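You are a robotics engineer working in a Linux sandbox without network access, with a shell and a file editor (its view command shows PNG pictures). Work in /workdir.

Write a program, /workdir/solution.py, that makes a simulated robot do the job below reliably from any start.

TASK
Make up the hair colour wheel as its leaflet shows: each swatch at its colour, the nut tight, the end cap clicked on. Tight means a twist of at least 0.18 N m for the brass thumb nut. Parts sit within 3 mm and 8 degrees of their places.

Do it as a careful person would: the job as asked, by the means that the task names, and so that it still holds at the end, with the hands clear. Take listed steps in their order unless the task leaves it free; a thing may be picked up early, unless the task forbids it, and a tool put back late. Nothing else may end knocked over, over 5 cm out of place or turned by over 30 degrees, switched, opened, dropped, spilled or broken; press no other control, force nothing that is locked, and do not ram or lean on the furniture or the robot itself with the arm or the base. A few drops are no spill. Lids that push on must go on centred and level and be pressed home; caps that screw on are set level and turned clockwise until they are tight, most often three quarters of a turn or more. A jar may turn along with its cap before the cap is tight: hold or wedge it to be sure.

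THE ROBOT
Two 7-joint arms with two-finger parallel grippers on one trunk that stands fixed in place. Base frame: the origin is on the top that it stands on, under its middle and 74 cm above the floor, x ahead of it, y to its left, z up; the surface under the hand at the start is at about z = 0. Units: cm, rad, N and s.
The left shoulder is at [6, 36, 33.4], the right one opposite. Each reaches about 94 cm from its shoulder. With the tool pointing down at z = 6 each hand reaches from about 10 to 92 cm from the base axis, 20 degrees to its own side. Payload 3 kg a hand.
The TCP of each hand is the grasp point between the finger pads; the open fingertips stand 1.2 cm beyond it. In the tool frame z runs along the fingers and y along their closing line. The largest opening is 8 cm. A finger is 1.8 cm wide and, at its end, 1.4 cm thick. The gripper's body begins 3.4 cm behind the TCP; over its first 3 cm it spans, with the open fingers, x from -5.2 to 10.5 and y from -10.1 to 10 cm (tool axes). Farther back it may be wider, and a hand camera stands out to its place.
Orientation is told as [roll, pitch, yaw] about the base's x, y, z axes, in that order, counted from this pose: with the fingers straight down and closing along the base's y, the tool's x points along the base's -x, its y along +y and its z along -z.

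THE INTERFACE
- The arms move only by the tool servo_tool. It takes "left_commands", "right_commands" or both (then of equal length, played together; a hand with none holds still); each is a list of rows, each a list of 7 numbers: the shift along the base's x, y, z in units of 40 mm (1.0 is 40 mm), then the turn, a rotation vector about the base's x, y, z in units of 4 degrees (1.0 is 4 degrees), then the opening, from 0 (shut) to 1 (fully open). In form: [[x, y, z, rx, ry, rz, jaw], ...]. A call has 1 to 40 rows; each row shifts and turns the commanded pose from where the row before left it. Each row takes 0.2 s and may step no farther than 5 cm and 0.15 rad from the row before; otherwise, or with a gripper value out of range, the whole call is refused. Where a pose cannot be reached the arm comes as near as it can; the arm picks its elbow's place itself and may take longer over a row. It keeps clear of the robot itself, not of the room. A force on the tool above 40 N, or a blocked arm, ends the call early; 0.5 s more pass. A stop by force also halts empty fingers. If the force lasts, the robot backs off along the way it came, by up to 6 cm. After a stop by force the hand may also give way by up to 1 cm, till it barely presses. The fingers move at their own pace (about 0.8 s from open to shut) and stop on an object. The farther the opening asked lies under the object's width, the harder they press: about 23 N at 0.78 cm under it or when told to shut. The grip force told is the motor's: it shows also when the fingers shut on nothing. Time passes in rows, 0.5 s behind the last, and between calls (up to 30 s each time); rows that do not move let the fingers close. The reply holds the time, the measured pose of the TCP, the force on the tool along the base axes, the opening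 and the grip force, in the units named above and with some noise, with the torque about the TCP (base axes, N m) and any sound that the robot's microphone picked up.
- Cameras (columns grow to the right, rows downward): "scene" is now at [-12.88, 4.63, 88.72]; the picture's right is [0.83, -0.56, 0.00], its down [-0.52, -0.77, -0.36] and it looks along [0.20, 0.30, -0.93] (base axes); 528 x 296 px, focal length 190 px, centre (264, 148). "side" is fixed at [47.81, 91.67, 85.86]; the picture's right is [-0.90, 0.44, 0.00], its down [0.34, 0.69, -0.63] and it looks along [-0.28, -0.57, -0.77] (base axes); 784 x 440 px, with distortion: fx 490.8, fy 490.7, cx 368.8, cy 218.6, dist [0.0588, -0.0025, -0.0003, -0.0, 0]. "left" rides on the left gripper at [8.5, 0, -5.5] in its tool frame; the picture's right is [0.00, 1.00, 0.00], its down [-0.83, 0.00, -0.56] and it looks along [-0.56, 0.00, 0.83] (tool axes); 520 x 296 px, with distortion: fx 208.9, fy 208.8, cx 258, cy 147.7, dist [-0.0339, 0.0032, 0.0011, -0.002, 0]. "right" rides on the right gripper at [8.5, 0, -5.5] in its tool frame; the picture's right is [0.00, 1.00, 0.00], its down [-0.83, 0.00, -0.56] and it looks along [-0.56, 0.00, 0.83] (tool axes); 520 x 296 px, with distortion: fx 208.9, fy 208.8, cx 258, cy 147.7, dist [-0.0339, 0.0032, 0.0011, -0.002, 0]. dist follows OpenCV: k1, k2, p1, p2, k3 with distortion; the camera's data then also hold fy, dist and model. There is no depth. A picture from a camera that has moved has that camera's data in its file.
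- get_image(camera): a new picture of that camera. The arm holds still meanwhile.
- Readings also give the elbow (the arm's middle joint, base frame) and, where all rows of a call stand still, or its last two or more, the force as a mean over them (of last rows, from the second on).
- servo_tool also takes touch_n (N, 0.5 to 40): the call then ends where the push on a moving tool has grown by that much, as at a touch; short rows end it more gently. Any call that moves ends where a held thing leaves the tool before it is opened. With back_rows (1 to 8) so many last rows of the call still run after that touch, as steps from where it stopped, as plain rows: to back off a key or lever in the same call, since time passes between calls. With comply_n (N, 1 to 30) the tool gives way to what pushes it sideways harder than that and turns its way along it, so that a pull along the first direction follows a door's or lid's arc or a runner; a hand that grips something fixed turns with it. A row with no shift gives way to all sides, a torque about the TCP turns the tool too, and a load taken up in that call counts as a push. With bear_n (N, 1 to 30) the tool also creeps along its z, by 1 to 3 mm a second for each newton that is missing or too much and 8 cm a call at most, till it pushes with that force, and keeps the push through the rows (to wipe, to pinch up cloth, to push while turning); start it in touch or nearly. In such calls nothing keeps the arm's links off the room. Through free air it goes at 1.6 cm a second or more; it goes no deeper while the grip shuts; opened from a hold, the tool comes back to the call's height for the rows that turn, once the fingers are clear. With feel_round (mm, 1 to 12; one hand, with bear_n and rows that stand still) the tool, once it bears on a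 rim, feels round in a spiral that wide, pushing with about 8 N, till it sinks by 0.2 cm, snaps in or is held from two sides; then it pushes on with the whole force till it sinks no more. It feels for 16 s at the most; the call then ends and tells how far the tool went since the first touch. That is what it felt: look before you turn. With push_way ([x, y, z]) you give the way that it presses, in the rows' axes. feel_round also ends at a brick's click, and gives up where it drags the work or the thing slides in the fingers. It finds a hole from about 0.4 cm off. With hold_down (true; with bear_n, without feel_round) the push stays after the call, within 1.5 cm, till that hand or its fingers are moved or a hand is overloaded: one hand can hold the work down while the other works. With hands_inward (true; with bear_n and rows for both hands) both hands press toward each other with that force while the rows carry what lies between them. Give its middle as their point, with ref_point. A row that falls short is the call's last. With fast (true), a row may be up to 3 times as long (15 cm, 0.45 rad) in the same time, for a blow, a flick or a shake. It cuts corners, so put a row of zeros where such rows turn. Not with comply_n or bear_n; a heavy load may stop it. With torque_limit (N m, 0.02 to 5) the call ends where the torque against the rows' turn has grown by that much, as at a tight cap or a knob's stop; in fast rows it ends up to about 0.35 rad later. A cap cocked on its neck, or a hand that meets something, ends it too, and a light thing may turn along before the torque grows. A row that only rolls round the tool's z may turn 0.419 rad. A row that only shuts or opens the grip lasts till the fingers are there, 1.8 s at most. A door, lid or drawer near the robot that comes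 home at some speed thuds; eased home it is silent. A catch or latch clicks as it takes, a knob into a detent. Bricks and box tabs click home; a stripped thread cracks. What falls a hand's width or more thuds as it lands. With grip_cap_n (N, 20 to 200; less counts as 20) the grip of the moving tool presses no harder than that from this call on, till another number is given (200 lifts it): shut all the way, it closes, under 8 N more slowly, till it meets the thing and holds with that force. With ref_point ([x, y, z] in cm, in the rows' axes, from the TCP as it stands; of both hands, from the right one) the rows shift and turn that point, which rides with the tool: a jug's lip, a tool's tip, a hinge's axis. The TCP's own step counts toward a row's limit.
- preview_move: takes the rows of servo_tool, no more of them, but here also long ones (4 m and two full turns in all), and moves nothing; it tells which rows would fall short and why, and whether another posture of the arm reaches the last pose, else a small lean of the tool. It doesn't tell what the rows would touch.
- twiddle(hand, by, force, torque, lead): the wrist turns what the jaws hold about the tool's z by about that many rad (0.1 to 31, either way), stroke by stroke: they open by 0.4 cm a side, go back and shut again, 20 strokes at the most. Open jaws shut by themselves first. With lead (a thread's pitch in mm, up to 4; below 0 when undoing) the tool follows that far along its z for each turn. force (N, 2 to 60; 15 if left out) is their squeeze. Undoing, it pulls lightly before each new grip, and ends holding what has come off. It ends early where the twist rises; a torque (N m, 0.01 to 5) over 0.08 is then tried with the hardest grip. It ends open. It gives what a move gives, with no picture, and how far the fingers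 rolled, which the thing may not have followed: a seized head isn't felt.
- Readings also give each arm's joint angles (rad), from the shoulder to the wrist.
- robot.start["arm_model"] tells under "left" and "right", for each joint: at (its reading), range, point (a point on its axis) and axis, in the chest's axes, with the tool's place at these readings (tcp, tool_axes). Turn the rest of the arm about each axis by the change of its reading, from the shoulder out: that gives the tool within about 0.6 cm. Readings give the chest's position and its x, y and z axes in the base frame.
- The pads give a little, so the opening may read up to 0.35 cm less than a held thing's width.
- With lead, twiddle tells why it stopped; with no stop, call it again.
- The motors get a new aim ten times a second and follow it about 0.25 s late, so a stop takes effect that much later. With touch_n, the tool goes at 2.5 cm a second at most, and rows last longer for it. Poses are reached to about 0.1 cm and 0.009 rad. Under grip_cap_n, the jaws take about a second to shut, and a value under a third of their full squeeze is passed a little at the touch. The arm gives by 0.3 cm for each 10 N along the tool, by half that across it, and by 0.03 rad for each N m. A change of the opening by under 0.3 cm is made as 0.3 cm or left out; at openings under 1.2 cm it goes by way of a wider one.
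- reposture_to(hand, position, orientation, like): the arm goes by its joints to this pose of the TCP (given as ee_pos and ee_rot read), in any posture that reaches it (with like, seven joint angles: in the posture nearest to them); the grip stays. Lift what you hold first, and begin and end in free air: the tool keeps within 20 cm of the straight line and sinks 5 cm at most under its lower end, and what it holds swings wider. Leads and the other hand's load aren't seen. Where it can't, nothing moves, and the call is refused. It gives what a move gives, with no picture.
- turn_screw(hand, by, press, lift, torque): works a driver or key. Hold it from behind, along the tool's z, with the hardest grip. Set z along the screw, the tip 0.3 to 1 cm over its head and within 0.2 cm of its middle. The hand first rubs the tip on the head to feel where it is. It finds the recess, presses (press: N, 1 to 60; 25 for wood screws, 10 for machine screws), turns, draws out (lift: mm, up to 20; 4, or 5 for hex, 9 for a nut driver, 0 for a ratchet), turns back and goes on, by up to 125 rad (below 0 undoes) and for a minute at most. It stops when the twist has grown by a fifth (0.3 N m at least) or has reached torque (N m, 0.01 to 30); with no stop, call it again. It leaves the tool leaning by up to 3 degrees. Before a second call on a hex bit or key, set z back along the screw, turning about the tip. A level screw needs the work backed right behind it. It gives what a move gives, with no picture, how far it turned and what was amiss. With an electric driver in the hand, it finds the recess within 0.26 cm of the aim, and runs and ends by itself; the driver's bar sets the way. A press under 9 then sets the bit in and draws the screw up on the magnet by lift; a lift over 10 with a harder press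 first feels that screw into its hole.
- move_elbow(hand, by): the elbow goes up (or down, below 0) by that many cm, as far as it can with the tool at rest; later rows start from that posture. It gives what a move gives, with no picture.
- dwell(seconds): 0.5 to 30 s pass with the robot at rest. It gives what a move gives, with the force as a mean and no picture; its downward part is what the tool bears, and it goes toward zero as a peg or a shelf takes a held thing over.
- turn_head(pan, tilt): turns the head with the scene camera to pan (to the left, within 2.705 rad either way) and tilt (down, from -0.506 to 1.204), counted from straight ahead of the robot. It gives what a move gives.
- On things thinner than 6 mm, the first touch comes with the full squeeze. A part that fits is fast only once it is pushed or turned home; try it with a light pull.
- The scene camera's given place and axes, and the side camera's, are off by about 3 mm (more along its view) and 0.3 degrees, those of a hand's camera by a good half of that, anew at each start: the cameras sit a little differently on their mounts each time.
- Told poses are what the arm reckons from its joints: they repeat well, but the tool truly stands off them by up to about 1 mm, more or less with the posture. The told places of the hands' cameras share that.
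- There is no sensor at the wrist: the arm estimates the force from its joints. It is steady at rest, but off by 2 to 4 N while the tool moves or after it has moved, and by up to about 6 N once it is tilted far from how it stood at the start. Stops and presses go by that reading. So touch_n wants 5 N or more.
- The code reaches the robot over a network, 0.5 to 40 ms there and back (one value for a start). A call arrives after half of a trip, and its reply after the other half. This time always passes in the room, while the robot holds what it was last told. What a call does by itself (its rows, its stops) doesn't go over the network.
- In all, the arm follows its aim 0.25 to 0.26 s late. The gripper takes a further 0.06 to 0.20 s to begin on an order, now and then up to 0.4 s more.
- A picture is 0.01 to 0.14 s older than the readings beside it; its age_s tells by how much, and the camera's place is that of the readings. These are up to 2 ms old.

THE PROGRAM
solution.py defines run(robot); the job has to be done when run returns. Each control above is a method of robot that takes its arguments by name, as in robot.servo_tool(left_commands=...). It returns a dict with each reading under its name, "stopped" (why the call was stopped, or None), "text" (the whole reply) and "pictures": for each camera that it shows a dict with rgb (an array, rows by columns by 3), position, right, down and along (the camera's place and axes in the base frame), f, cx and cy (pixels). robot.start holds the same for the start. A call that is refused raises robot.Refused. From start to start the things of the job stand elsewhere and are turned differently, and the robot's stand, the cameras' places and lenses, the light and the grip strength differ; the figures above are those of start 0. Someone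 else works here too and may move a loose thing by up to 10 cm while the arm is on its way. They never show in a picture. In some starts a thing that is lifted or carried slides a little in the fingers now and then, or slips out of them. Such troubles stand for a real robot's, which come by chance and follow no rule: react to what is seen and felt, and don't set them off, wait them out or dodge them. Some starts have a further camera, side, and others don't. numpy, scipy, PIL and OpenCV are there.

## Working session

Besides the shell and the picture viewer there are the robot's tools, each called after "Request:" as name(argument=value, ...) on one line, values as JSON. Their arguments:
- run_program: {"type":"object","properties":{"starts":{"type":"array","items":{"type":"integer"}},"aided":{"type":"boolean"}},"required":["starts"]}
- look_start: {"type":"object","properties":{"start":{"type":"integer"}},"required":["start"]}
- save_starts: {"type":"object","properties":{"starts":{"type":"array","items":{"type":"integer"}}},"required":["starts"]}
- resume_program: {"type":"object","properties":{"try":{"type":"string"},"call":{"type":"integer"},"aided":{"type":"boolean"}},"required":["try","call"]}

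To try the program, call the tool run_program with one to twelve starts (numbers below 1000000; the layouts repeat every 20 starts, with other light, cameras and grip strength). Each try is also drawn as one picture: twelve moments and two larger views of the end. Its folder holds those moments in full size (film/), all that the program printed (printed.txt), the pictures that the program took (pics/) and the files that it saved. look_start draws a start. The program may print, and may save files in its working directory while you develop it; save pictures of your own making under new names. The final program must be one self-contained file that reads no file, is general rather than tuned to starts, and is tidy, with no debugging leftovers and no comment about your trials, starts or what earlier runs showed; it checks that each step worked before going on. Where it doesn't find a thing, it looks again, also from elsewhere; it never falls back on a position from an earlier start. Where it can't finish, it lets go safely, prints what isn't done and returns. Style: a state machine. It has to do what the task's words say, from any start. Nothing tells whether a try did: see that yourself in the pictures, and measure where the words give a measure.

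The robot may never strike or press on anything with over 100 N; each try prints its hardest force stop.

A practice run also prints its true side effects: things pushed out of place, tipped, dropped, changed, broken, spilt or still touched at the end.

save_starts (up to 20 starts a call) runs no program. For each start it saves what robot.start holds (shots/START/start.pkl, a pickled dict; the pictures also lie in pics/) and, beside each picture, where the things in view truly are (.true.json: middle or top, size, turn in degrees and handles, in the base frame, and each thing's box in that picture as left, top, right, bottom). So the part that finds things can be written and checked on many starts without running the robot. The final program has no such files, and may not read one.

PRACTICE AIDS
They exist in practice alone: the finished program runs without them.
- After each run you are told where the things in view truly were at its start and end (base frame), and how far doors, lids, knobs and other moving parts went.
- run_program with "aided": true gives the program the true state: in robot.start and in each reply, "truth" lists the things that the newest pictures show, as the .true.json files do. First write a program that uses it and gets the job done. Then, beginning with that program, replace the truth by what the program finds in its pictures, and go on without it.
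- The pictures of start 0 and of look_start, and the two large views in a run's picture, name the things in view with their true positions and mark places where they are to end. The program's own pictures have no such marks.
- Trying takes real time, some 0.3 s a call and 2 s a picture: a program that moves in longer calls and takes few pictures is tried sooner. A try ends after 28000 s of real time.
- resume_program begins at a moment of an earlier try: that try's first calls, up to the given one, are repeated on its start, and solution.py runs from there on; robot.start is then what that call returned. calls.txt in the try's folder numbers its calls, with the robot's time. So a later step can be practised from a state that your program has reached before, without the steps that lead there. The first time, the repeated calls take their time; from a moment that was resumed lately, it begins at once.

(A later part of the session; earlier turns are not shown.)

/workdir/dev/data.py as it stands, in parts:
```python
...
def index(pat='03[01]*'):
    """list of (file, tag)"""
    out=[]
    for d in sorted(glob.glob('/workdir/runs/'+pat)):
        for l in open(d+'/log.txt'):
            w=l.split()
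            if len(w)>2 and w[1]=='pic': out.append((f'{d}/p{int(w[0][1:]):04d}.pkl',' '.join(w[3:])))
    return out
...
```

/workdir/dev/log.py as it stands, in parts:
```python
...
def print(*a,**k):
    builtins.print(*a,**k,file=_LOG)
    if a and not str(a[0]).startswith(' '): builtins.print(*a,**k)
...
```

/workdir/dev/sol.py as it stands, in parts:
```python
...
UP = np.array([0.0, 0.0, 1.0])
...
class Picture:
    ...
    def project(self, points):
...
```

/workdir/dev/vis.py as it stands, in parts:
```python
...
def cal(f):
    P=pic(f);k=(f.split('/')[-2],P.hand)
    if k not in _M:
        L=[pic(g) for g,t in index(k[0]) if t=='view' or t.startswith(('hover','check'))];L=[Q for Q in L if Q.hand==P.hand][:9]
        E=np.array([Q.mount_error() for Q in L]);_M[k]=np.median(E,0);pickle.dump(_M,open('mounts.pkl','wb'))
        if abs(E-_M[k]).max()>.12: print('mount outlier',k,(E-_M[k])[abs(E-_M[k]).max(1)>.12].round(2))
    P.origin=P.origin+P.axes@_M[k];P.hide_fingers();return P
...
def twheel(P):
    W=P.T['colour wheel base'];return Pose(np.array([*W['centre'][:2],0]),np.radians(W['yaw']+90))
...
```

```bash
cd /workdir; cat src/60_job.py
```

```text
# --------------------------------------------------------------------------------------
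# The job, as a state machine: each state is a method that returns the next state
# --------------------------------------------------------------------------------------

# Places of a hand's camera from which the table is looked over; the later ones only if need be.
VIEWS = [(27, 70, 40), (34, 37, 41), (28, 3, 40), (34, -31, 41), (27, -60, 40)]
MORE_VIEWS = [(x, y, 32) for x in (14, 38) for y in (14, -14, 58, -58, 80)] + [(36, 36, 32), (36, -36, 32)]
VIEW_LEAN = np.radians(28)
SAFE_HEIGHT = 36.0
TOUCH = 7.0                         # N
THREAD_PITCH, THREAD_LENGTH, NUT_TORQUE = 1.25, 7.5, 0.3    # mm, mm, N m
POCKET_FLOOR, POCKET_WALL = 0.26, 0.75     # the most that a head stands too high on these
CRAMPED = 3.0                       # the planner's cost above which the wheel is given more room
SETBACKS_PER_PART, ROUNDS = 14, 150     # the most before the job is given up


class Job:
    def __init__(self, robot):
        self.room, self.scene = Room(), Scene()
        self.arms = Arms(robot, self.room)
        self.eyes = Eyes(self.arms, self.room, self.scene)
        self.planner = Planner(self.room, self.scene)
        self.hand = "left"
        self.part = self.plan = None
        self.taken = None           # how the part lay when the hand last went for it
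        self.offset = None          # of the held part from where the grasp was meant, in tool axes
        self.origin = None          # of the wheel, as long as it has not been slid
        self.setbacks = self.rounds = 0

    def run(self):
        state = self.start
        while state is not None and self.setbacks < SETBACKS_PER_PART + 4:
            try:
                state = state()
            except Setback as setback:
                print(f"{self.part.name if self.part else 'start'}: {setback}")
                self.setbacks = max(self.setbacks + 1, SETBACKS_PER_PART * isinstance(setback, Impasse))
                state = self.recover
        self.finish()

    # ---- helpers ----

    def take_turn(self, hand):
        self.arms.park(other(hand))
        self.hand = hand

    def look_with(self, options):
        """Brings an open hand to the best of some poses (place, axes, cost); returns its axes, or None."""
        options = [(cost + self.planner.cost(hand, [(place, axes)] * 2) + 1.0 * (hand != self.hand), hand, place, axes)
                   for hand, place, axes, cost in options]
        cost, hand, place, axes = min(options, key=lambda option: option[0])
        if not np.isfinite(cost):
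            return None
        self.take_turn(hand)
        self.arms.go(hand, [(place, axes)] * 2)
        if self.offset is None and self.arms.jaw[hand] < 8:
            self.arms.set_jaw(hand, 8.0)
        return axes

    def look_from(self, camera_place, hands=HANDS):
        """Brings a hand's camera to look down from a place; tells whether one could get there."""
        return self.look_with((hand, camera_place - axes @ CAMERA_MOUNT, axes, 2 * abs(np.cos(yaw)))
                              for hand in hands for yaw in np.radians([90, -90, 180, 0])
                              for axes in [tool_axes(yaw, VIEW_LEAN)]) is not None

    def look_over_wheel(self, hands=HANDS):
        if not any(self.look_from(self.scene.wheel.place + height * UP, hands) for height in (25, 30, 36)):
            raise Setback("no camera gets over the wheel")

    def check_hold(self):
        if not -0.5 < self.arms.gap(self.hand) - self.plan.grasp.width(self.part) < 0.5:
            raise Setback(f"it is not in the fingers, which stand {self.arms.gap(self.hand)} cm apart")

    def check_reach(self, place, axes):
        if not self.arms.can_slide(self.hand, place, axes):
            self.room.dead_ends.append((self.hand, place, axes))
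            raise Setback("the arm cannot get there in this posture")

    def aim(self, path):
        """A path of the tool, corrected for how the part sits in the fingers."""
        return [(place + axes @ self.offset, axes) for place, axes in path]

    def seat_path(self):
        home = self.part.home(self.scene.wheel)
        pose = home if self.part.is_swatch else Pose(home.place, self.plan.spin)
        return self.aim(self.plan.grasp.wheel_path(self.part, pose))

    def lower(self, place, axes, stride=0.2):
        """Lowers the tool to a place or till it touches; tells how far it stayed above."""
        self.arms.slide(self.hand, place, axes, stride, touch_n=TOUCH)
        return self.arms.place(self.hand)[2] - place[2]

    def sink(self, height, axes, stride=0.2):
        """Like lower, straight down from where the tool is."""
        return self.lower(np.append(self.arms.place(self.hand)[:2], height), axes, stride)

    def land(self, place, axes):
        """Sets the held part on the table, slowly for the last of the way."""
        if self.lower(place + 0.9 * UP, axes, 0.4) < 0.2:
            self.lower(place - 0.15 * UP, axes, 0.12)

    def back_off(self):
        """Raises the tool off the table, and above the post if it is over the wheel."""
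        place, axes = self.arms.place(self.hand), self.arms.axes(self.hand)
        if self.scene.wheel and np.linalg.norm((place - self.scene.wheel.place)[:2]) < WHEEL_RADIUS:
            self.arms.move(self.hand, place + max(POST_TOP + 2.8 - place[2], 0) * UP)
        elif place[2] < 4.5:
            self.arms.move(self.hand, place + 1.5 * UP - 2.5 * axes[:, 2])

    def let_go(self, retreat, play=0.9):
        self.arms.set_jaw(self.hand, self.arms.gap(self.hand) + play)
        self.offset = None
        self.arms.move(self.hand, *retreat)

    # ---- states ----

    def start(self):
        for hand in HANDS:
            rise = SAFE_HEIGHT - self.arms.place(hand)[2]
            if rise > 0:
                self.arms.slide(hand, self.arms.place(hand) + rise * UP)
        return self.survey

    def survey(self):
        for views in (VIEWS, MORE_VIEWS):
            for view in views:
                if self.look_from(view):
                    self.eyes.glance(self.hand)
            if self.eyes.find_layout():
                self.eyes.take_stock()
                self.look_over_wheel()
                self.eyes.astray(self.hand, self.eyes.overview(self.hand), [])
                self.origin = self.scene.wheel.place
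                return self.choose
        raise Impasse("the wheel and its leaflet are nowhere to be seen")

    def choose(self):
        self.part = next((part for part in PARTS if part not in self.scene.fitted), None)
        self.rounds += 1
        if self.part is None or self.setbacks >= SETBACKS_PER_PART or self.rounds > ROUNDS:
            return None
        if self.part not in self.scene.loose:
            return self.search
        due = [self.part] if self.scene.fitted else PARTS
        if self.origin is not None and self.planner.worst_fitting(due, self.scene.wheel) > CRAMPED:
            return self.make_room
        self.plan = self.planner.plan(self.part, self.hand)
        return self.approach

    def make_room(self):
        """Slides the wheel by its post a little way off the pedestal that cramps the hands."""
        spot = self.planner.roomier_spot(self.origin)
        if spot is not None:
            hand, axes = self.planner.post_grip()
            self.take_turn(hand)
            self.arms.set_jaw(hand, 3.0)
            self.arms.go(hand, post_path(self.scene.wheel.place, axes))
            if not self.eyes.locate_wheel(hand):
                raise Setback("the wheel is not where it was")
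            if self.lower(*post_path(self.scene.wheel.place, axes)[1], 0.4) > 0.35:
                raise Setback("the fingers met something beside the post")
            self.arms.set_jaw(hand, 0.0)
            hover, hold = post_path(spot, axes)
            self.arms.slide(hand, *hold, stride=0.3)
            self.let_go(hover, 2.0)
            self.eyes.locate_wheel(hand)
        self.origin = None
        return self.choose

    def search(self):
        """Looks on the wheel, where the hand was and where the part was, then everywhere else."""
        places = [self.arms.place(self.hand)] + ([self.taken.place] if self.taken else [])
        self.look_over_wheel([self.eyes.before[0]])
        picture = self.eyes.overview(self.hand)
        if self.part not in (NUT, CAP) and not self.eyes.astray(self.hand, picture, [self.part]):
            return self.tick_off
        self.eyes.find_on_wheel(picture, self.part)
        for view in [(np.clip(x, 16, 38), y, 32) for x, y, _ in places] + MORE_VIEWS + VIEWS:
            if self.part in self.scene.loose:
                break
            if abs(view[1] - self.scene.wheel.place[1]) < WORK_SPAN and self.look_from(view):
                self.eyes.glance(self.hand)
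                self.eyes.take_stock(self.part)
        if self.part not in self.scene.loose:
            self.setbacks += 4
            raise Setback("it is nowhere to be seen")
        return self.examine

    def examine(self):
        """Looks at a part that may have tipped over from three sides."""
        pose, sides = self.scene.loose[self.part], []
        middle = pose.carry([SHAPES[self.part, 0].middle / 2, 0, 0])
        for _ in range(3):
            axes = self.look_with((hand, middle + (7.8 + 6 * pose.on_wheel * (self.part == DISC)) * UP, axes,
                                   sum(6 * max(axes[:, 0] @ side + 0.2, 0) for side in sides))
                                  for hand in HANDS for yaw in ALL_YAWS for axes in [tool_axes(yaw)])
            if axes is None:
                return self.choose
            sides.append(axes[:, 0])
            self.eyes.glance(self.hand)
        self.eyes.examine(self.part)
        return self.choose

    def approach(self):
        grasp, self.taken = self.plan.grasp, self.scene.loose[self.part]
        self.take_turn(grasp.hand)
        self.arms.set_jaw(self.hand, grasp.opening(self.part, self.taken))
        self.arms.go(self.hand, grasp.table_path(self.part, self.taken))
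        if not self.eyes.locate(self.hand, self.part).is_near(self.taken):
            raise Setback("it has moved")
        return self.drag if grasp.drags else self.grasp

    def drag(self):
        grasp, stage = self.plan.grasp, self.plan.stage
        place, axes = grasp.tool(self.part, self.scene.loose[self.part])
        self.check_reach(place, axes)
        self.lower(place + 0.5 * UP, axes, 0.4)
        self.lower(place - 0.3 * UP, axes, 0.1)
        hover, end = grasp.table_path(self.part, stage)
        self.arms.slide(self.hand, *end, stride=0.25, bear_n=6, push_way=(-UP).tolist())
        self.arms.move(self.hand, *hover)
        self.scene.loose[self.part] = stage
        self.setbacks += 1
        self.eyes.locate(self.hand, self.part)
        return self.choose

    def grasp(self):
        """On the wheel the fingers may well end on a pocket's wall, and still reach the part."""
        hover, (place, axes) = self.plan.grasp.table_path(self.part, self.scene.loose[self.part])
        self.check_reach(place, axes)
        way = (hover[0] - place) / (hover[0][2] - place[2])
        height = self.lower(place + 1.6 * way, axes, 0.5) + 1.6
        if height < 1.95:
            height = self.lower(place, axes, 0.12 if self.taken.on_wheel else 0.25)
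        del self.scene.loose[self.part]
        if height > (0.9 if self.taken.on_wheel else 0.35):
            self.room.dead_ends.append((self.hand, place, axes))
            raise Setback("the fingers met something on their way down")
        self.arms.set_jaw(self.hand, 0.0)
        self.offset = self.arms.axes(self.hand).T @ (self.arms.place(self.hand) - place) * [1, 0, 1]
        self.check_hold()
        self.arms.move(self.hand, *hover)
        self.check_hold()
        if self.plan.stage is None:
            return self.carry
        return self.somersault if self.part.is_swatch and (self.taken.roll, self.plan.stage.roll) == (2, 0) \
            else self.set_down

    def set_down(self):
        grasp = self.plan.release or self.plan.grasp
        hover, hold = self.aim(grasp.table_path(self.part, self.plan.stage, skewed=False))
        self.arms.go(self.hand, [hover, hold])
        self.check_hold()
        self.check_reach(*hold)
        self.land(*hold)
        self.let_go(hover)
        self.scene.loose[self.part] = self.plan.stage
        return self.examine if self.setbacks else self.choose

    def somersault(self):
        """Stands a swatch that lay on its back on its hair, and lays it over; it turns between the fingers."""
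        hover, (place, axes) = self.plan.release.table_path(self.part, self.plan.stage)
        onward = -6.0 * heading(self.plan.stage.yaw)
        self.arms.move(self.hand, self.arms.place(self.hand) + 3 * UP)
        self.arms.go(self.hand, [(place - onward + 6.5 * UP, axes), (place, axes)])
        self.check_hold()
        height = self.lower(place - onward + 4 * UP, axes, 0.1) + 4
        for angle in np.radians(np.arange(10, 91, 10)):
            self.lower(place - (1 - np.sin(angle)) * onward + height * np.cos(angle) * UP, axes, 0.3)
        self.let_go(hover)
        self.scene.loose[self.part] = self.plan.stage
        return self.examine

    def carry(self):
        planned = self.scene.wheel
        self.arms.go(self.hand, self.seat_path())
        self.check_hold()
        home, (hover, (place, _)) = self.part.home(planned), self.seat_path()
        held = self.part, Pose(home.place + hover[0] - place, home.yaw)
        if not self.eyes.locate_wheel(self.hand, held):
            self.look_over_wheel([self.hand])
            if not self.eyes.locate_wheel(self.hand, held):
                raise Setback("the wheel is not where it was")
            return self.carry
        if not self.scene.wheel.is_near(planned):
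            return self.carry
        self.check_reach(*self.seat_path()[-1])
        self.arms.sounds = ""
        return self.insert if self.part.is_swatch else self.put_on_post

    def insert(self):
        """Lands the head on the pocket's low outer wall, then slides it inward till it drops in."""
        hover, (place, axes) = self.seat_path()
        outward, aside = rot_z(self.part.home(self.scene.wheel).yaw).T[:2]
        for shift in (0.0, 0.25, -0.25):
            start = place + 0.3 * outward + shift * aside
            self.lower(start + 1.0 * UP, axes, 0.5)
            height = landing = self.lower(start - 0.15 * UP, axes, 0.1) - 0.15
            if landing > POCKET_FLOOR:
                self.arms.slide(self.hand, start - 0.48 * outward + landing * UP, axes, 0.07, touch_n=10)
                height = self.sink(place[2] - 0.15, axes, 0.1) - 0.15
            self.check_hold()
            print("!! insert" if shift else "     insert", self.part.name, shift, round(landing, 2), round(height, 2))
            if height < POCKET_FLOOR:
                self.let_go(hover, 0.65)
                return self.check
            if height > POCKET_WALL:
                raise Setback("it has slid in the fingers")
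            self.arms.slide(self.hand, self.arms.place(self.hand) + 0.5 * UP)
        raise Setback("it does not go into its pocket")

    def put_on_post(self):
        """Lowers it over the post and feels round wherever it catches."""
        hover, (place, axes) = self.seat_path()
        self.lower(hover[0] - 0.4 * UP, axes)
        for _ in range(3):
            height = self.sink(place[2], axes)
            self.check_hold()
            if height < (1.3 if self.part == NUT else 0.8):
                break
            print("!! catch", self.part.name, round(height, 2))
            self.arms.feel(self.hand, bear_n=8, feel_round=3)
        else:
            raise Setback("it does not go down the post")
        print("!! post", self.part.name, round(height, 2))
        if self.part == NUT and height < 0.25:
            raise Setback("it slides over the thread")
        if self.part == NUT:
            return self.tighten
        if self.part == CAP:
            return self.press
        self.let_go(hover)
        return self.check

    def tighten(self):
        """Turns the nut down two turns at a time, following it, till the twist is reached."""
        hover, (place, _) = self.seat_path()
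        self.offset, rolled, tight = None, 0.0, False
        while not tight and rolled < 2.5 * THREAD_LENGTH / THREAD_PITCH * 2 * np.pi:
            text = self.arms.call("twiddle", hand=self.hand, by=4 * np.pi, force=15, torque=NUT_TORQUE,
                                  lead=THREAD_PITCH)["text"]
            self.arms.jaw[self.hand] = self.arms.gap(self.hand)
            rolled += max(float(re.search(r"fingers rolled: (\S+)|$", text)[1] or 0), 2.0)
            tight = "rose to the torque asked for" in text
            if not tight:
                left = max(THREAD_LENGTH - THREAD_PITCH * rolled / (2 * np.pi), 0) / 10
                self.sink(place[2] + left, None)
        self.arms.move(self.hand, np.append(self.arms.place(self.hand)[:2], hover[0][2]))
        print("!! nut", round(rolled, 1))
        if not tight:
            raise Impasse("it does not come tight")
        return self.tick_off

    def press(self):
        for force in (15, 23, 30):
            self.arms.feel(self.hand, bear_n=force)
            if "snap" in self.arms.sounds:
                break
        self.let_go(self.seat_path()[0])
        if "snap" not in self.arms.sounds:
            raise Impasse("it does not click on")
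        return self.tick_off

    def check(self):
        """Looks at the part from above; with the last swatch at all of them, before the disc hides them."""
        self.look_over_wheel()
        last = self.part.is_swatch and len(self.scene.fitted) == len(SWATCHES)
        astray = self.eyes.astray(self.hand, self.eyes.overview(self.hand), SWATCHES if last else [self.part])
        self.scene.fitted = [part for part in self.scene.fitted if part not in astray]
        if self.part in astray:
            raise Setback("it does not sit in its place")
        return self.tick_off

    def tick_off(self):
        self.scene.fitted.append(self.part)
        self.scene.loose.pop(self.part, None)
        self.setbacks, self.taken = 0, None
        return self.choose

    def recover(self):
        """Backs off; a part that is still in the fingers goes down on the table, to be taken anew."""
        if self.part is None:
            return self.survey if self.setbacks < SETBACKS_PER_PART else None
        holding = self.offset is not None and self.arms.gap(self.hand) > 0.3
        if not holding:
            self.offset = None
            if self.arms.jaw[self.hand] < 1:
                self.arms.set_jaw(self.hand, self.arms.gap(self.hand) + 1)
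        self.back_off()
        if not holding:
            return self.choose
        fittings = self.planner.fittings(self.part, self.scene.wheel)
        stage = self.planner.staging(self.part, self.taken.roll, self.plan.grasp, fittings, self.scene.wheel.place)
        if stage is None:
            raise Setback("there is no free spot for it")
        self.plan = Plan(self.plan.grasp, stage=stage)
        return self.set_down

    def put_down(self):
        """Lets go of a part where it is, as low as it goes."""
        if self.offset is not None:
            self.sink(FINGER_REACH + 0.5, None, 0.3)
            self.let_go([self.arms.place(self.hand) + 6 * UP])

    def finish(self):
        for step in (self.put_down, *(lambda hand=hand: self.arms.park(hand) for hand in HANDS)):
            try:
                step()
            except Setback as setback:
                print(setback)
        missing = [part.name for part in PARTS if part not in self.scene.fitted]
        print(f"Not done: {', '.join(missing)}" if missing else "Done: the wheel is made up.")


def run(robot):
    Job(robot).run()
```

```bash
cd /workdir/dev; for f in mk.sh sub.py watch.py inject.py log.py c.sh data.py vis.py tile.py; do echo "#### $f"; cat $f; done; ls ../runs | tail -30
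```

```text
#### mk.sh
#!/bin/bash
cd /workdir; (cat src/[0-9]*.py; cat dev/log.py; cat) > solution.py; cat src/[0-9]*.py > dev/sol.py
#### sub.py
def sub(f,a,b,n=1):
    f='/workdir/src/'+f if '/' not in f else f
    s=open(f).read();assert s.count(a)>=1,(f,a);assert n==0 or s.count(a)==n,(f,a,s.count(a));open(f,'w').write(s.replace(a,b))
def between(f,a,b,new):
    f='/workdir/src/'+f if '/' not in f else f
    s=open(f).read();assert s.count(a)==1,(f,a,s.count(a));i=s.index(a);j=s.index(b,i+1) if b else len(s);open(f,'w').write(s[:i]+new+s[j:])
#### watch.py
# dev only: the real Eyes, with the truth (if given) used for logging alone
def tname(n): return {'sleeve':'spacer sleeve','disc':'clamp disc','nut':'brass thumb nut','cap':'pink end cap'}.get(n,n+' hair swatch')
def tpose(part,t):
    a=np.radians(t['yaw']+90);p=np.array([*t['centre'][:2],t['foot_top_z'][0]])
    return Pose(p-2.2*heading(a),a) if part.is_swatch else Pose(p)
import inspect as _ins
_Eyes=Eyes
class Eyes(_Eyes):
    T={}
    def look(s,hand,empty=True):
        st=_ins.stack(0);who=st[1].function;n=JOB.part.name if JOB.part else ''
        s.arms.robot.tag={'glance':{'survey':'view'}.get(st[2].function,st[2].function+' '+n),'locate':'hover '+n,'locate_wheel':'wheel '+n,'overview':'over-'+st[2].function+' '+n}.get(who,who)
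        r=s.arms.robot.get_image(camera=hand);s.now={t['name']:t for t in r.get('truth') or []};s.T=s.T|s.now
        t=s.now.get(tname(n))
        if t: print('     TRUE',s.arms.robot.tag,t['centre'],t['yaw'],t['tilt'],t['foot_top_z'])
        return s.develop(hand,r['pictures'][hand],empty)
    def err(s,p,q):
        t=s.T.get(tname(p.name))
        if not t: return None
        e=q.carry(p.tipped(np.array([2.2*p.is_swatch,0,p.height/2]),q.roll))-t['centre']
        a=np.degrees(abs(wrap(q.yaw-tpose(p,t).yaw))) if p.is_swatch and t['tilt']<30 else 0
        return np.linalg.norm(e[:2]),e[2],a,abs(t['tilt']-(0,90,180,90)[q.roll])>40 and not(p==SLEEVE and t['tilt']>140 and q.roll==0),t['tilt']
    def sort_out(s,S):
        old=dict(s.scene.loose);super().sort_out(S)
        for p,q in s.scene.loose.items():
            e=s.err(p,q)
            if q is not old.get(p) and e and(e[0]>1 or e[2]>15): print('!! missee',s.arms.robot.n,p.name,q.place.round(1),np.round(e,1))
    def confirm(s,P,p,q):
        e=s.err(p,q);f=fitness(P,p,q);m=f'{s.arms.robot.n} {p.name} n{len(P)} r{q.roll} {q.place.round(1)} f{f:.2f}'+(f' e{e[0]:.1f},{e[1]:.1f} t{e[4]}{" WRONG" if e[3] else ""}' if e else '')
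        print('!! see' if len(P)>1 or f<.25 or e and(e[0]>.35 or e[3] or e[2]>8) else '     SEE',m)
        return super().confirm(P,p,q)
    def locate(s,hand,part):
        print('     PLAN',JOB.plan);return super().locate(hand,part)
    def find_on_wheel(s,P,p):
        super().find_on_wheel(P,p);t=s.now.get(tname(p.name));q=s.scene.loose.get(p)
        on=t and np.linalg.norm(t['centre'][:2]-s.scene.wheel.place[:2])<13.5
        if on or q: print('!! onwheel' if not(on and q) or s.err(p,q)[0]>1 else '     onwheel',s.arms.robot.n,p.name,t and t['centre'],q and np.round(s.err(p,q) or 0,1))
    def astray(s,hand,P,parts):
        A=super().astray(hand,P,parts);W=s.now.get('colour wheel base')
        for p in parts:
            t=s.now.get(tname(p.name))
            if not(W and t): continue
            h=p.home(Pose(np.array([*W['centre'][:2],0]),np.radians(W['yaw']+90)));d=(tpose(p,t).place-h.place)@rot_z(h.yaw)
            if (abs(d).max()>.25 or 3<t['tilt']<177)!=(p in A): print('!! seat',s.arms.robot.n,p.name,'astray' if p in A else 'passed',d.round(2),t['tilt'])
        return A
def begin(robot):
    global JOB
    robot=Spy(robot)
    for h in HANDS:
        if h not in robot.start.setdefault('pictures',{}): robot.start['pictures'][h]=robot._r.get_image(camera=h)['pictures'][h]
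    JOB=Job.__new__(Job);JOB.part=None;JOB.__init__(robot);return JOB
def run(robot):
    t0=time.time();begin(robot).run()
    print('!! real',round(time.time()-t0),'sim',JOB.arms.reading['t'])
#### inject.py
# dev only: lets parts fall on their way, to practise the recovery
_Job=Job
class Job(_Job):
    fallen=set()
    def carry(s):
        rng=s.__dict__.setdefault('rng',np.random.default_rng(int(1e3*np.mean(s.arms.robot.start['pictures']['left']['rgb']))))
        if s.part not in s.fallen and rng.random()<(.45 if s.part.is_swatch else .8):
            s.fallen.add(s.part);A=s.arms;W=s.scene.wheel.place
            spot=W+rng.uniform(2,13.5)*heading(rng.uniform(0,7)) if rng.random()<.6 else (W+A.place(s.hand))*[.5,.5,0]+[*rng.normal(0,3,2),0]
            for _ in range(30):
                ax=Rotation.from_rotvec(rng.normal(0,.2,3)).as_matrix()@tool_axes(rng.uniform(0,7),s.plan.grasp.lean);path=[(spot+rng.uniform(9.5,14)*UP,ax)]*2
                if s.planner.cost(s.hand,path)<4: break
            A.go(s.hand,path);A.set_jaw(s.hand,5);s.offset=None;A.call('dwell',seconds=1.5)
            raise Setback('DROPPED')
        s.fallen.add(s.part)
        return super().carry()
#### log.py

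import pickle, time, builtins
import threading, os, faulthandler
faulthandler.dump_traceback_later(2400, exit=True)
_LOG=open('log.txt','w',buffering=1)
def print(*a,**k):
    builtins.print(*a,**k,file=_LOG)
    if a and not str(a[0]).startswith(' '): builtins.print(*a,**k)
class Spy:
    """dev only: logs calls and saves pictures"""
    def __init__(s,r): s._r=r; s.start=r.start; s.Refused=r.Refused; s.n=0; s.last=r.start; s.tag=''
    def __getattr__(s,name):
        def f(**kw):
            s.n+=1
            try: r=getattr(s._r,name)(**kw)
            except s.Refused as e: print(f'  #{s.n} {name} REFUSED {e}',{k:np.round(v,2).tolist() for k,v in kw.items() if k in('position','orientation','like')}); raise
            h=kw.get('hand') or ('left' if 'left_commands' in kw else 'right')
            if name=='get_image':
                pickle.dump((r['pictures'][kw['camera']],{k:v for k,v in s.last.items() if k not in('pictures','arm_model')}|{'truth':r.get('truth'),'tag':s.tag,'hand':kw['camera']}),open(f'p{s.n:04d}.pkl','wb')); print(f'  #{s.n} pic {kw["camera"]} {s.tag}')
            elif name=='preview_move':
                if 'short' in r['text']: print(f'  #{s.n} preview',r['text'])
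            else:
                s.last=r
                ex=[l for l in r['text'].split('\n') if not l.startswith(('left_','right_','t:','chest','head','left joints','right joints','stops so far'))]
                o={k:(round(v,2) if isinstance(v,float) else v) for k,v in kw.items() if not k.endswith('commands') and k not in('hand','position','orientation','like')}
                dq=f" dq {np.abs(np.array(r[h+'_joint angles'])-kw['like']).max():.2f}" if 'like' in kw else ''
                print(f"  #{s.n} t{r['t']} {name[:5]} {h[0]} {o or ''} p{r[h+'_ee_pos']} r{r[h+'_ee_rot']} F{r[h+'_force']} T{r[h+'_ft_torque']} g{r[h+'_finger_gap']} q{np.round(r[h+'_joint angles'],1).tolist()}{dq} {' | '.join(ex)}".replace(', ',','))
            return r
        return f
#### c.sh
#!/bin/bash
sed 's/ T\[[^]]*\]//; s/; the commanded pose.*//; s/the force on the tool changed by as much as was asked/TOUCH/; s/ (left hand)//; s/ (right hand)//; s/stopped in row/row/; s/{.touch_n.: 7.0}/tn/; s/np.float64//g; s/the force on the tool passed its limit at/LIMIT/' | { if [ -z "$1" ]; then sed 's/ q\[[^]]*\]//'; else cat; fi; } | cut -c1-${2:-200}
#### data.py
import glob,pickle,os,numpy as np
def index(pat='03[01]*'):
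    """list of (file, tag)"""
    out=[]
    for d in sorted(glob.glob('/workdir/runs/'+pat)):
        for l in open(d+'/log.txt'):
            w=l.split()
            if len(w)>2 and w[1]=='pic': out.append((f'{d}/p{int(w[0][1:]):04d}.pkl',' '.join(w[3:])))
    return out
def load(f): return pickle.load(open(f,'rb'))
#### vis.py
from sol import *
from data import index,load
def pic(f):
    c,r=load(f);h=r['hand'];R=Rotation.from_euler('xyz',r[h+'_ee_rot']).as_matrix()@TOOL_DOWN
    P=Picture(c,np.array(r[h+'_ee_pos']),R,r[h+'_finger_gap']);P.r=r;P.hand=h;P.f=f;P.T={t['name']:t for t in r.get('truth') or []};return P
def crop(P,edges,sc=5,pad=10,col=(0,255,0),centre=None,half=None):
    u=P.project(edges);ok=(u[...,0]>-999).all(1);u=u[ok]
    if centre is None: lo=np.maximum(u.reshape(-1,2).min(0)-pad,0).astype(int);hi=(u.reshape(-1,2).max(0)+pad).astype(int)
    else: c=P.project(centre).astype(int);lo=np.maximum(c-half,0);hi=lo+2*half
    im=cv2.resize(P.data['rgb'][lo[1]:hi[1],lo[0]:hi[0],::-1],None,fx=sc,fy=sc,interpolation=cv2.INTER_CUBIC)
    for a,b in ((u-lo+.5)*sc-.5).round().astype(int): cv2.line(im,tuple(a),tuple(b),col,1)
    return im
import pickle,os
_M=pickle.load(open('mounts.pkl','rb')) if os.path.exists('mounts.pkl') else {}
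def cal(f):
    P=pic(f);k=(f.split('/')[-2],P.hand)
    if k not in _M:
        L=[pic(g) for g,t in index(k[0]) if t=='view' or t.startswith(('hover','check'))];L=[Q for Q in L if Q.hand==P.hand][:9]
        E=np.array([Q.mount_error() for Q in L]);_M[k]=np.median(E,0);pickle.dump(_M,open('mounts.pkl','wb'))
        if abs(E-_M[k]).max()>.12: print('mount outlier',k,(E-_M[k])[abs(E-_M[k]).max(1)>.12].round(2))
    P.origin=P.origin+P.axes@_M[k];P.hide_fingers();return P
def tname(n): return {'sleeve':'spacer sleeve','disc':'clamp disc','nut':'brass thumb nut','cap':'pink end cap'}.get(n,n+' hair swatch')
def tpose(part,t):
    a=np.radians(t['yaw']+90);p=np.array([*t['centre'][:2],t['foot_top_z'][0]])
    return Pose(p-2.2*heading(a),a) if part.is_swatch else Pose(p)
def twheel(P):
    W=P.T['colour wheel base'];return Pose(np.array([*W['centre'][:2],0]),np.radians(W['yaw']+90))
BY={p.name:p for p in PARTS}
np.set_printoptions(precision=3,suppress=True,linewidth=200)
#### tile.py
import sys,pickle,cv2,numpy as np
# tile.py out scale cols flip files...
out,sc,cols,flip=sys.argv[1],float(sys.argv[2]),int(sys.argv[3]),int(sys.argv[4])
ims=[]
for f in sys.argv[5:]:
    im=pickle.load(open(f,'rb'))[0]['rgb'][:,:,::-1] if f.endswith('pkl') else cv2.imread(f)
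    if flip: im=im[::-1,::-1]
    im=cv2.resize(im,None,fx=sc,fy=sc,interpolation=cv2.INTER_CUBIC if sc>=1 else cv2.INTER_AREA)
    if ims: im=cv2.resize(im,ims[0].shape[1::-1])
    cv2.putText(im,f.split('/')[-1],(4,14),0,.45,(0,255,255),1)
    ims.append(im)
while len(ims)%cols: ims.append(ims[0]*0)
cv2.imwrite(out,np.vstack([np.hstack(ims[i:i+cols]) for i in range(0,len(ims),cols)]))
030_start6
031_start0
031_start1
031_start11
031_start12
031_start3
031_start5
031_start7
031_start9
032_start100
032_start101
032_start103
032_start105
033_start106
033_start109
033_start112
033_start118
034_start122
034_start127
034_start133
034_start134
035_start14
035_start7
036_start112
037_start14
038_start112
039_start0
039_start11
039_start12
039_start2
```

```bash
cd /workdir/runs; for s in 0 11 12 2; do echo "=== $s"; grep -v '^  #' 039_start$s/log.txt | grep -v '^     \(PLAN\|TRUE\|SEE\|insert\)' | cut -c1-150 | head -60; done | head -230
```

```text
=== 0
!! catch sleeve 1.59
!! post sleeve -0.01
     SITS sleeve [-0.5   0.19  0.  ] 0.0 0.22 [0. 0.] [0.13]
!! seat 59 sleeve astray [0.  0.1 0. ] 0
sleeve: it does not sit in its place
     SITS sleeve [0.07 0.05 0.  ] 0.0 0.37 [0. 0.] [0.11]
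     SITS black [-0.05  0.32  0.  ] -4.1 0.57 [-0.09 -0.05] [0.09]
     SITS brown [-0.1   0.06  0.  ] 0.4 0.57 [-0.09  0.02] [0.08]
red: DROPPED
     SITS red [ 0.03 -0.39  0.  ] 0.9 0.35 [0.99 0.07] [0.87]
!! onwheel 135 red [14.6, 25.9, 1.9] [ 0.9  0.5  4.   0.  19. ]
!! see 160 red n3 r0 [32.7  4.6  0. ] f0.65 e0.1,0.0 t1
     SITS red [-0.02  0.14  0.  ] -0.7 0.74 [-0.07  0.  ] [0.1]
     SITS orange [0.09 0.15 0.  ] 0.2 0.7 [-0.07 -0.  ] [0.12]
gold: DROPPED
     SITS gold [-0.31 -0.22  0.  ] -1.4 0.39 [0.23 0.12] [0.64]
!! onwheel 230 gold [40.7, 20.5, 1.0] [ 0.9  1.6  0.   0.  90. ]
!! see 238 gold n3 r1 [41.6 22.6 -0. ] f0.50 e0.3,0.0 t90
gold: neither arm reaches it
gold: neither arm reaches it
gold: neither arm reaches it
gold: neither arm reaches it
gold: neither arm reaches it
gold: neither arm reaches it
gold: neither arm reaches it
gold: neither arm reaches it
gold: neither arm reaches it
gold: neither arm reaches it
gold: neither arm reaches it
gold: neither arm reaches it
gold: neither arm reaches it
Not done: gold, white, grey, blue, green, purple, disc, nut, cap
!! real 214 sim 455.5
=== 11
sleeve: DROPPED
     SITS sleeve [0.01 0.08 0.  ] 0.0 0.14 [0. 0.] [0.13]
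     onwheel 46 sleeve [35.9, 32.0, 2.9] [  0.6  -0.5   0.    1.  134. ]
!! see 54 sleeve n3 r0 [35.6 32.2  1.5] f0.31 e0.3,-0.6 t134 WRONG
!! see 58 sleeve n1 r0 [35.8 32.   1.5] f0.31 e0.1,-0.6 t134 WRONG
!! see 79 sleeve n3 r0 [40.7 20.   0. ] f0.57 e0.1,0.0 t180
!! post sleeve 0.07
     SITS sleeve [0.04 0.1  0.  ] 0.0 0.23 [0. 0.] [0.07]
     SITS black [-0.06  0.11  0.  ] -1.3 0.63 [-0.11  0.03] [0.06]
brown: DROPPED
     SITS brown [ 0.26 -0.28  0.  ] 3.8 0.23 [-0.3  -0.06] [0.5]
     onwheel 153 brown [36.8, 41.4, 2.7] [ 0.2 -0.3  4.   0.   6. ]
!! see 165 brown n3 r0 [38.4 43.   1.7] f0.44 e0.1,-0.2 t6
!! see 189 brown n3 r0 [38.2 53.4  0. ] f0.39 e0.1,0.0 t1
     SITS brown [-0.09 -0.01  0.  ] 0.7 0.65 [-0.08 -0.04] [0.09]
red: DROPPED
     SITS red [ 0.18 -0.35  0.  ] -2.1 0.27 [-0.15 -0.02] [0.86]
!! onwheel 229 red [33.4, 21.5, 0.7] [  0.9   1.4   0.    0.  176. ]
!! see 235 red n3 r3 [35.4 22.3 -0. ] f0.56 e0.0,0.3 t176 WRONG
red: neither arm reaches it
red: neither arm reaches it
red: neither arm reaches it
red: neither arm reaches it
red: neither arm reaches it
red: neither arm reaches it
red: neither arm reaches it
red: neither arm reaches it
red: neither arm reaches it
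red: neither arm reaches it
red: neither arm reaches it
red: neither arm reaches it
red: neither arm reaches it
Not done: red, orange, gold, white, grey, blue, green, purple, disc, nut, cap
!! real 239 sim 464.5
=== 12
sleeve: DROPPED
     SITS sleeve [0.11 0.01 0.  ] 0.0 0.2 [0. 0.] [0.13]
!! seat 47 sleeve passed [3.8 9.5 0. ] 0
black: DROPPED
     SITS black [0.39 0.   0.  ] 1.1 0.33 [1. 0.] [0.42]
     onwheel 63 black [30.1, 15.1, 2.4] [0.1 0.  4.  0.  1. ]
!! see 70 black n3 r0 [28.9 13.2  1.6] f0.60 e0.0,-0.0 t1
!! see 93 black n3 r0 [23.   7.5  0. ] f0.54 e0.1,0.0 t1
     SITS black [-0.12  0.08  0.  ] -1.3 0.61 [-0.07 -0.03] [0.04]
     SITS brown [-0.1   0.04  0.  ] 1.6 0.59 [-0.05 -0.  ] [0.19]
     SITS red [-0.01  0.1   0.  ] -0.5 0.76 [-0.03 -0.01] [0.19]
orange: DROPPED
     SITS orange [ 0.   -0.39  0.  ] -2.1 0.3 [-0.16 -0.08] [0.76]
!! see 185 orange n3 r1 [37.7 42.5  0. ] f0.54 e0.1,0.0 t90
!! see 220 orange n3 r0 [37.8 42.4  0. ] f0.62 e0.1,0.0 t1
     SITS orange [-0.02  0.18  0.  ] 0.7 0.72 [-0.1  -0.04] [0.19]
gold: DROPPED
     SITS gold [-0.17 -0.25  0.  ] 1.1 0.32 [-0.86  0.14] [0.68]
!! onwheel 256 gold [39.9, 36.7, 1.7] [  1.2   0.7 167.    0.   16. ]
!! see 264 gold n3 r1 [39.9 38.9  0. ] f0.49 e0.1,-0.7 t16 WRONG
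!! see 268 gold n1 r1 [39.8 38.8  0. ] f0.50 e0.2,-0.7 t16 WRONG
!! see 288 gold n3 r0 [37.9 43.4  0. ] f0.62 e0.1,0.0 t1
!! insert gold 0.25 0.63 0.61
!! insert gold -0.25 0.33 -0.03
     SITS gold [0.09 0.21 0.  ] 1.4 0.71 [-0.12 -0.03] [0.11]
white: DROPPED
     SITS white [-0.34 -0.04  0.  ] 2.7 0.23 [-0.87 -0.04] [0.33]
!! onwheel 349 white [24.7, 14.3, 2.0] [1.60e+00 1.00e-01 1.62e+02 1.00e+00 2.20e+01]
!! see 359 white n3 r3 [25.5 15.5  1.7] f0.36 e3.6,0.7 t22 WRONG
!! see 363 white n1 r3 [25.6 16.1  1.7] f0.45 e4.2,0.7 t22 WRONG
!! see 381 white n3 r1 [22.6  7.4  0. ] f0.33 e4.4,0.2 t1 WRONG
!! see 385 white n1 r1 [22.7  7.3  0. ] f0.22 e4.4,0.2 t1 WRONG
white: the fingers met something on their way down
     SITS white [-0.31  0.03  0.  ] 0.7 0.25 [-0.88  0.03] [0.33]
!! onwheel 394 white [24.7, 8.2, 0.8] [ 17.3   1.6 159.1   0.    1. ]
!! see 403 white n3 r2 [22.5 24.1  2.5] f0.21 e15.1,2.2 t1 WRONG
!! see 411 white n1 r2 [22.8 24.7  2.5] f0.27 e15.5,2.2 t1 WRONG
white: it is not in the fingers, which stand 0.0 cm apart
     SITS white [-0.35  0.04  0.  ] -1.1 0.24 [-0.86 -0.03] [0.37]
!! onwheel 423 white [24.7, 8.2, 0.8] [ 17.4   1.6 158.9   0.    1. ]
!! see 432 white n3 r3 [21.6 24.7  3.5] f0.17 e16.5,3.7 t1 WRONG
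white: it is not where it seemed to be
     SITS white [-0.34  0.26  0.  ] 2.9 0.25 [-0.85 -0.03] [0.35]
!! see 444 white n3 r0 [22.6  7.4  0. ] f0.59 e0.0,0.0 t1
     SITS white [ 0.06 -0.04  0.  ] 0.0 0.57 [-0.05  0.05] [0.02]
grey: DROPPED
     SITS grey [-0.46 -0.09  0.  ] 4.3 0.28 [0.93 0.13] [0.31]
!! onwheel 486 grey [15.9, 22.8, 0.8] [  0.7   1.3 150.    1.    1. ]
grey: the right arm was stopped on its way: None
!! see 514 grey n1 r2 [17.8 24.7  1.6] f0.09 e1.4,1.3 t1 WRONG
grey: it is not where it seemed to be
     SITS grey [-0.4 -0.1  0. ] -2.0 0.28 [0.91 0.08] [0.29]
!! onwheel 518 grey [15.9, 22.8, 0.8] [ 2.3  1.8 20.   1.   1. ]
!! see 527 grey n4 r1 [16.5 20.5 -0. ] f0.31 e1.4,0.2 t1 WRONG
!! see 535 grey n1 r1 [16.5 20.8  0. ] f0.27 e1.4,0.2 t1 WRONG
!! see 555 grey n3 r0 [22.8  7.1  0. ] f0.51 e0.1,0.0 t1
     SITS grey [ 0.09 -0.07  0.  ] -0.2 0.54 [0.04 0.02] [0.04]
blue: DROPPED
     SITS blue [-0.41  0.24  0.  ] 1.3 0.32 [ 0.85 -0.18] [0.8]
     onwheel 619 blue [25.1, 17.8, 2.4] [  0.7  -0.3 169.    1.    1. ]
=== 2
sleeve: the fingers met something beside the post
sleeve: DROPPED
     SITS sleeve [-0.01  0.11  0.  ] 0.0 0.15 [0. 0.] [0.15]
!! seat 54 sleeve passed [-1.7 15.6 -2. ] 90
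     SITS black [-0.06 -0.04  0.  ] -0.4 0.64 [-0.11 -0.06] [0.07]
!! see 78 brown n1 r0 [22.7 61.3  0. ] f0.09 e1.5,0.0 t1
brown: it is not where it seemed to be
     SITS brown [ 0.15 -0.31  0.  ] 7.5 0.23 [-0.43  0.01] [0.48]
!! see 90 brown n3 r0 [21.2 64.2  0. ] f0.45 e0.1,0.0 t1
!! see 113 brown n3 r0 [25.6 70.8  0. ] f0.49 e0.0,0.0 t1
     SITS brown [-0.09  0.01  0.  ] 0.7 0.64 [-0.07 -0.04] [0.12]
     SITS red [0.   0.11 0.  ] 0.5 0.77 [-0.07  0.04] [0.13]
orange: DROPPED
     SITS orange [-0.45 -0.12  0.  ] -3.0 0.29 [-0.28 -0.2 ] [0.72]
     onwheel 193 orange [30.2, 53.6, 2.4] [0.3 0.  2.  0.  1. ]
!! see 199 orange n3 r0 [29.4 55.7  1.6] f0.60 e0.0,-0.0 t1
!! see 225 orange n3 r0 [22.9 72.9  0. ] f0.66 e0.1,0.0 t1
     SITS orange [-0.05  0.19  0.  ] 1.1 0.73 [-0.06 -0.08] [0.03]
     SITS gold [0.06 0.16 0.  ] 1.6 0.7 [-0.02 -0.02] [0.06]
     SITS white [ 0.1  -0.02  0.  ] 0.2 0.53 [-0.11  0.04] [0.04]
     SITS grey [ 0.06 -0.11  0.  ] 0.4 0.49 [0.03 0.06] [0.01]
     SITS blue [-0.06 -0.16  0.  ] -0.4 0.72 [-0.07  0.06] [0.03]
green: DROPPED
     SITS green [-0.08  0.54  0.  ] 0.0 0.29 [-0.06  0.18] [0.72]
     onwheel 407 green [32.9, 55.6, 2.1] [ 0.2  0.3  0.   1.  90. ]
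!! see 415 green n3 r1 [32.7 57.6  0. ] f0.53 e0.5,-1.1 t90
!! see 418 green n1 r1 [32.5 57.1  0. ] f0.59 e0.7,-1.1 t90
!! see 437 green n3 r1 [32.6 64.8  0. ] f0.65 e0.0,0.0 t90
green: the fingers met something on their way down
     SITS green [-0.11  0.54  0.  ] 3.2 0.3 [0.11 0.21] [0.72]
!! see 456 green n3 r1 [32.6 64.8  0. ] f0.64 e0.0,0.0 t90
!! see 479 green n3 r1 [29.1 63.9  0. ] f0.62 e0.1,0.0 t90
!! see 503 green n3 r0 [29.3 63.7  0. ] f0.70 e0.1,0.0 t1
     SITS green [-0.11 -0.08  0.  ] -0.2 0.73 [-0.05  0.04] [0.06]
purple: DROPPED
     SITS purple [0.18 0.48 0.  ] 4.5 0.27 [-0.26  0.19] [0.93]
!! see 549 purple n3 r0 [31.8 29.1  0. ] f0.68 e0.1,0.0 t1
purple: the fingers met something on their way down
     SITS purple [0.16 0.49 0.  ] 3.6 0.26 [-0.25  0.2 ] [0.92]
!! see 572 purple n3 r0 [31.8 29.1  0. ] f0.68 e0.1,0.0 t1
purple: the fingers met something on their way down
     SITS purple [0.15 0.46 0.  ] -0.2 0.26 [-0.18  0.2 ] [0.9]
!! see 595 purple n3 r0 [31.8 29.1  0. ] f0.68 e0.1,0.0 t1
purple: the fingers met something on their way down
     SITS purple [0.13 0.5  0.  ] 5.6 0.26 [-0.27  0.2 ] [0.9]
!! see 618 purple n3 r0 [31.8 29.1  0. ] f0.68 e0.0,0.0 t1
purple: the fingers met something on their way down
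     SITS purple [0.21 0.51 0.  ] 2.5 0.28 [-0.2  0.2] [0.9]
!! see 644 purple n3 r0 [31.8 29.1  0. ] f0.68 e0.1,0.0 t1
purple: the fingers met something on their way down
     SITS purple [0.15 0.48 0.  ] 0.9 0.26 [-0.25  0.21] [0.9]
!! see 666 purple n3 r0 [31.8 29.1  0. ] f0.68 e0.0,0.0 t1
!! see 689 purple n3 r0 [35.1 24.9  0. ] f0.70 e0.1,0.0 t1
     SITS black [-0.04 -0.02  0.  ] -0.2 0.63 [-0.1  -0.06] [0.08]
     SITS brown [-0.02  0.04  0.  ] 1.4 0.63 [-0.05  0.04] [0.12]
     SITS red [-0.01  0.11  0.  ] 0.5 0.76 [-0.07  0.03] [0.14]
     SITS orange [0.06 0.11 0.  ] -0.7 0.72 [-0.05 -0.01] [0.02]
     SITS gold [0.1  0.01 0.  ] 0.2 0.71 [0.01 0.07] [0.06]
     SITS white [ 0.1  -0.06  0.  ] 0.4 0.53 [-0.1   0.09] [0.04]
     SITS grey [ 0.05 -0.12  0.  ] -0.4 0.51 [0.03 0.04] [0.02]
```

```bash
cd /workdir/dev; ./mk.sh < watch.py; cat > s1.py <<'E'
from vis import *
import collections
I=index('03[0-9]*')
print(collections.Counter(t.split()[0] if t else '' for f,t in I))
ims=[]
for f,t in I:
    if (t in('over-check sleeve','over-search sleeve') or t.startswith('over-survey')) and '039' in f:
        P=cal(f)
        if 'colour wheel base' not in P.T: continue
        W=twheel(P);c=P.project(W.place+2.4*UP).astype(int)
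        im=cv2.resize(P.data['rgb'][c[1]-30:c[1]+30,c[0]-30:c[0]+30,::-1],None,fx=4,fy=4,interpolation=cv2.INTER_CUBIC)
        cv2.putText(im,f[-18:-4]+t[5:9],(2,14),0,.45,(0,0,255),1);ims.append(im)
while len(ims)%5: ims.append(ims[0]*0)
cv2.imwrite('/workdir/a.png',np.vstack([np.hstack(ims[i:i+5]) for i in range(0,len(ims),5)]))
E
timeout 300 python s1.py
```

```text
Traceback (most recent call last):
  File "/workdir/dev/s1.py", line 3, in <module>
    I=index('03[0-9]*')
  File "/workdir/dev/data.py", line 6, in index
    for l in open(d+'/log.txt'):
             ~~~~^^^^^^^^^^^^^^
FileNotFoundError: [Errno 2] No such file or directory: '/workdir/runs/034_start122/log.txt'
```

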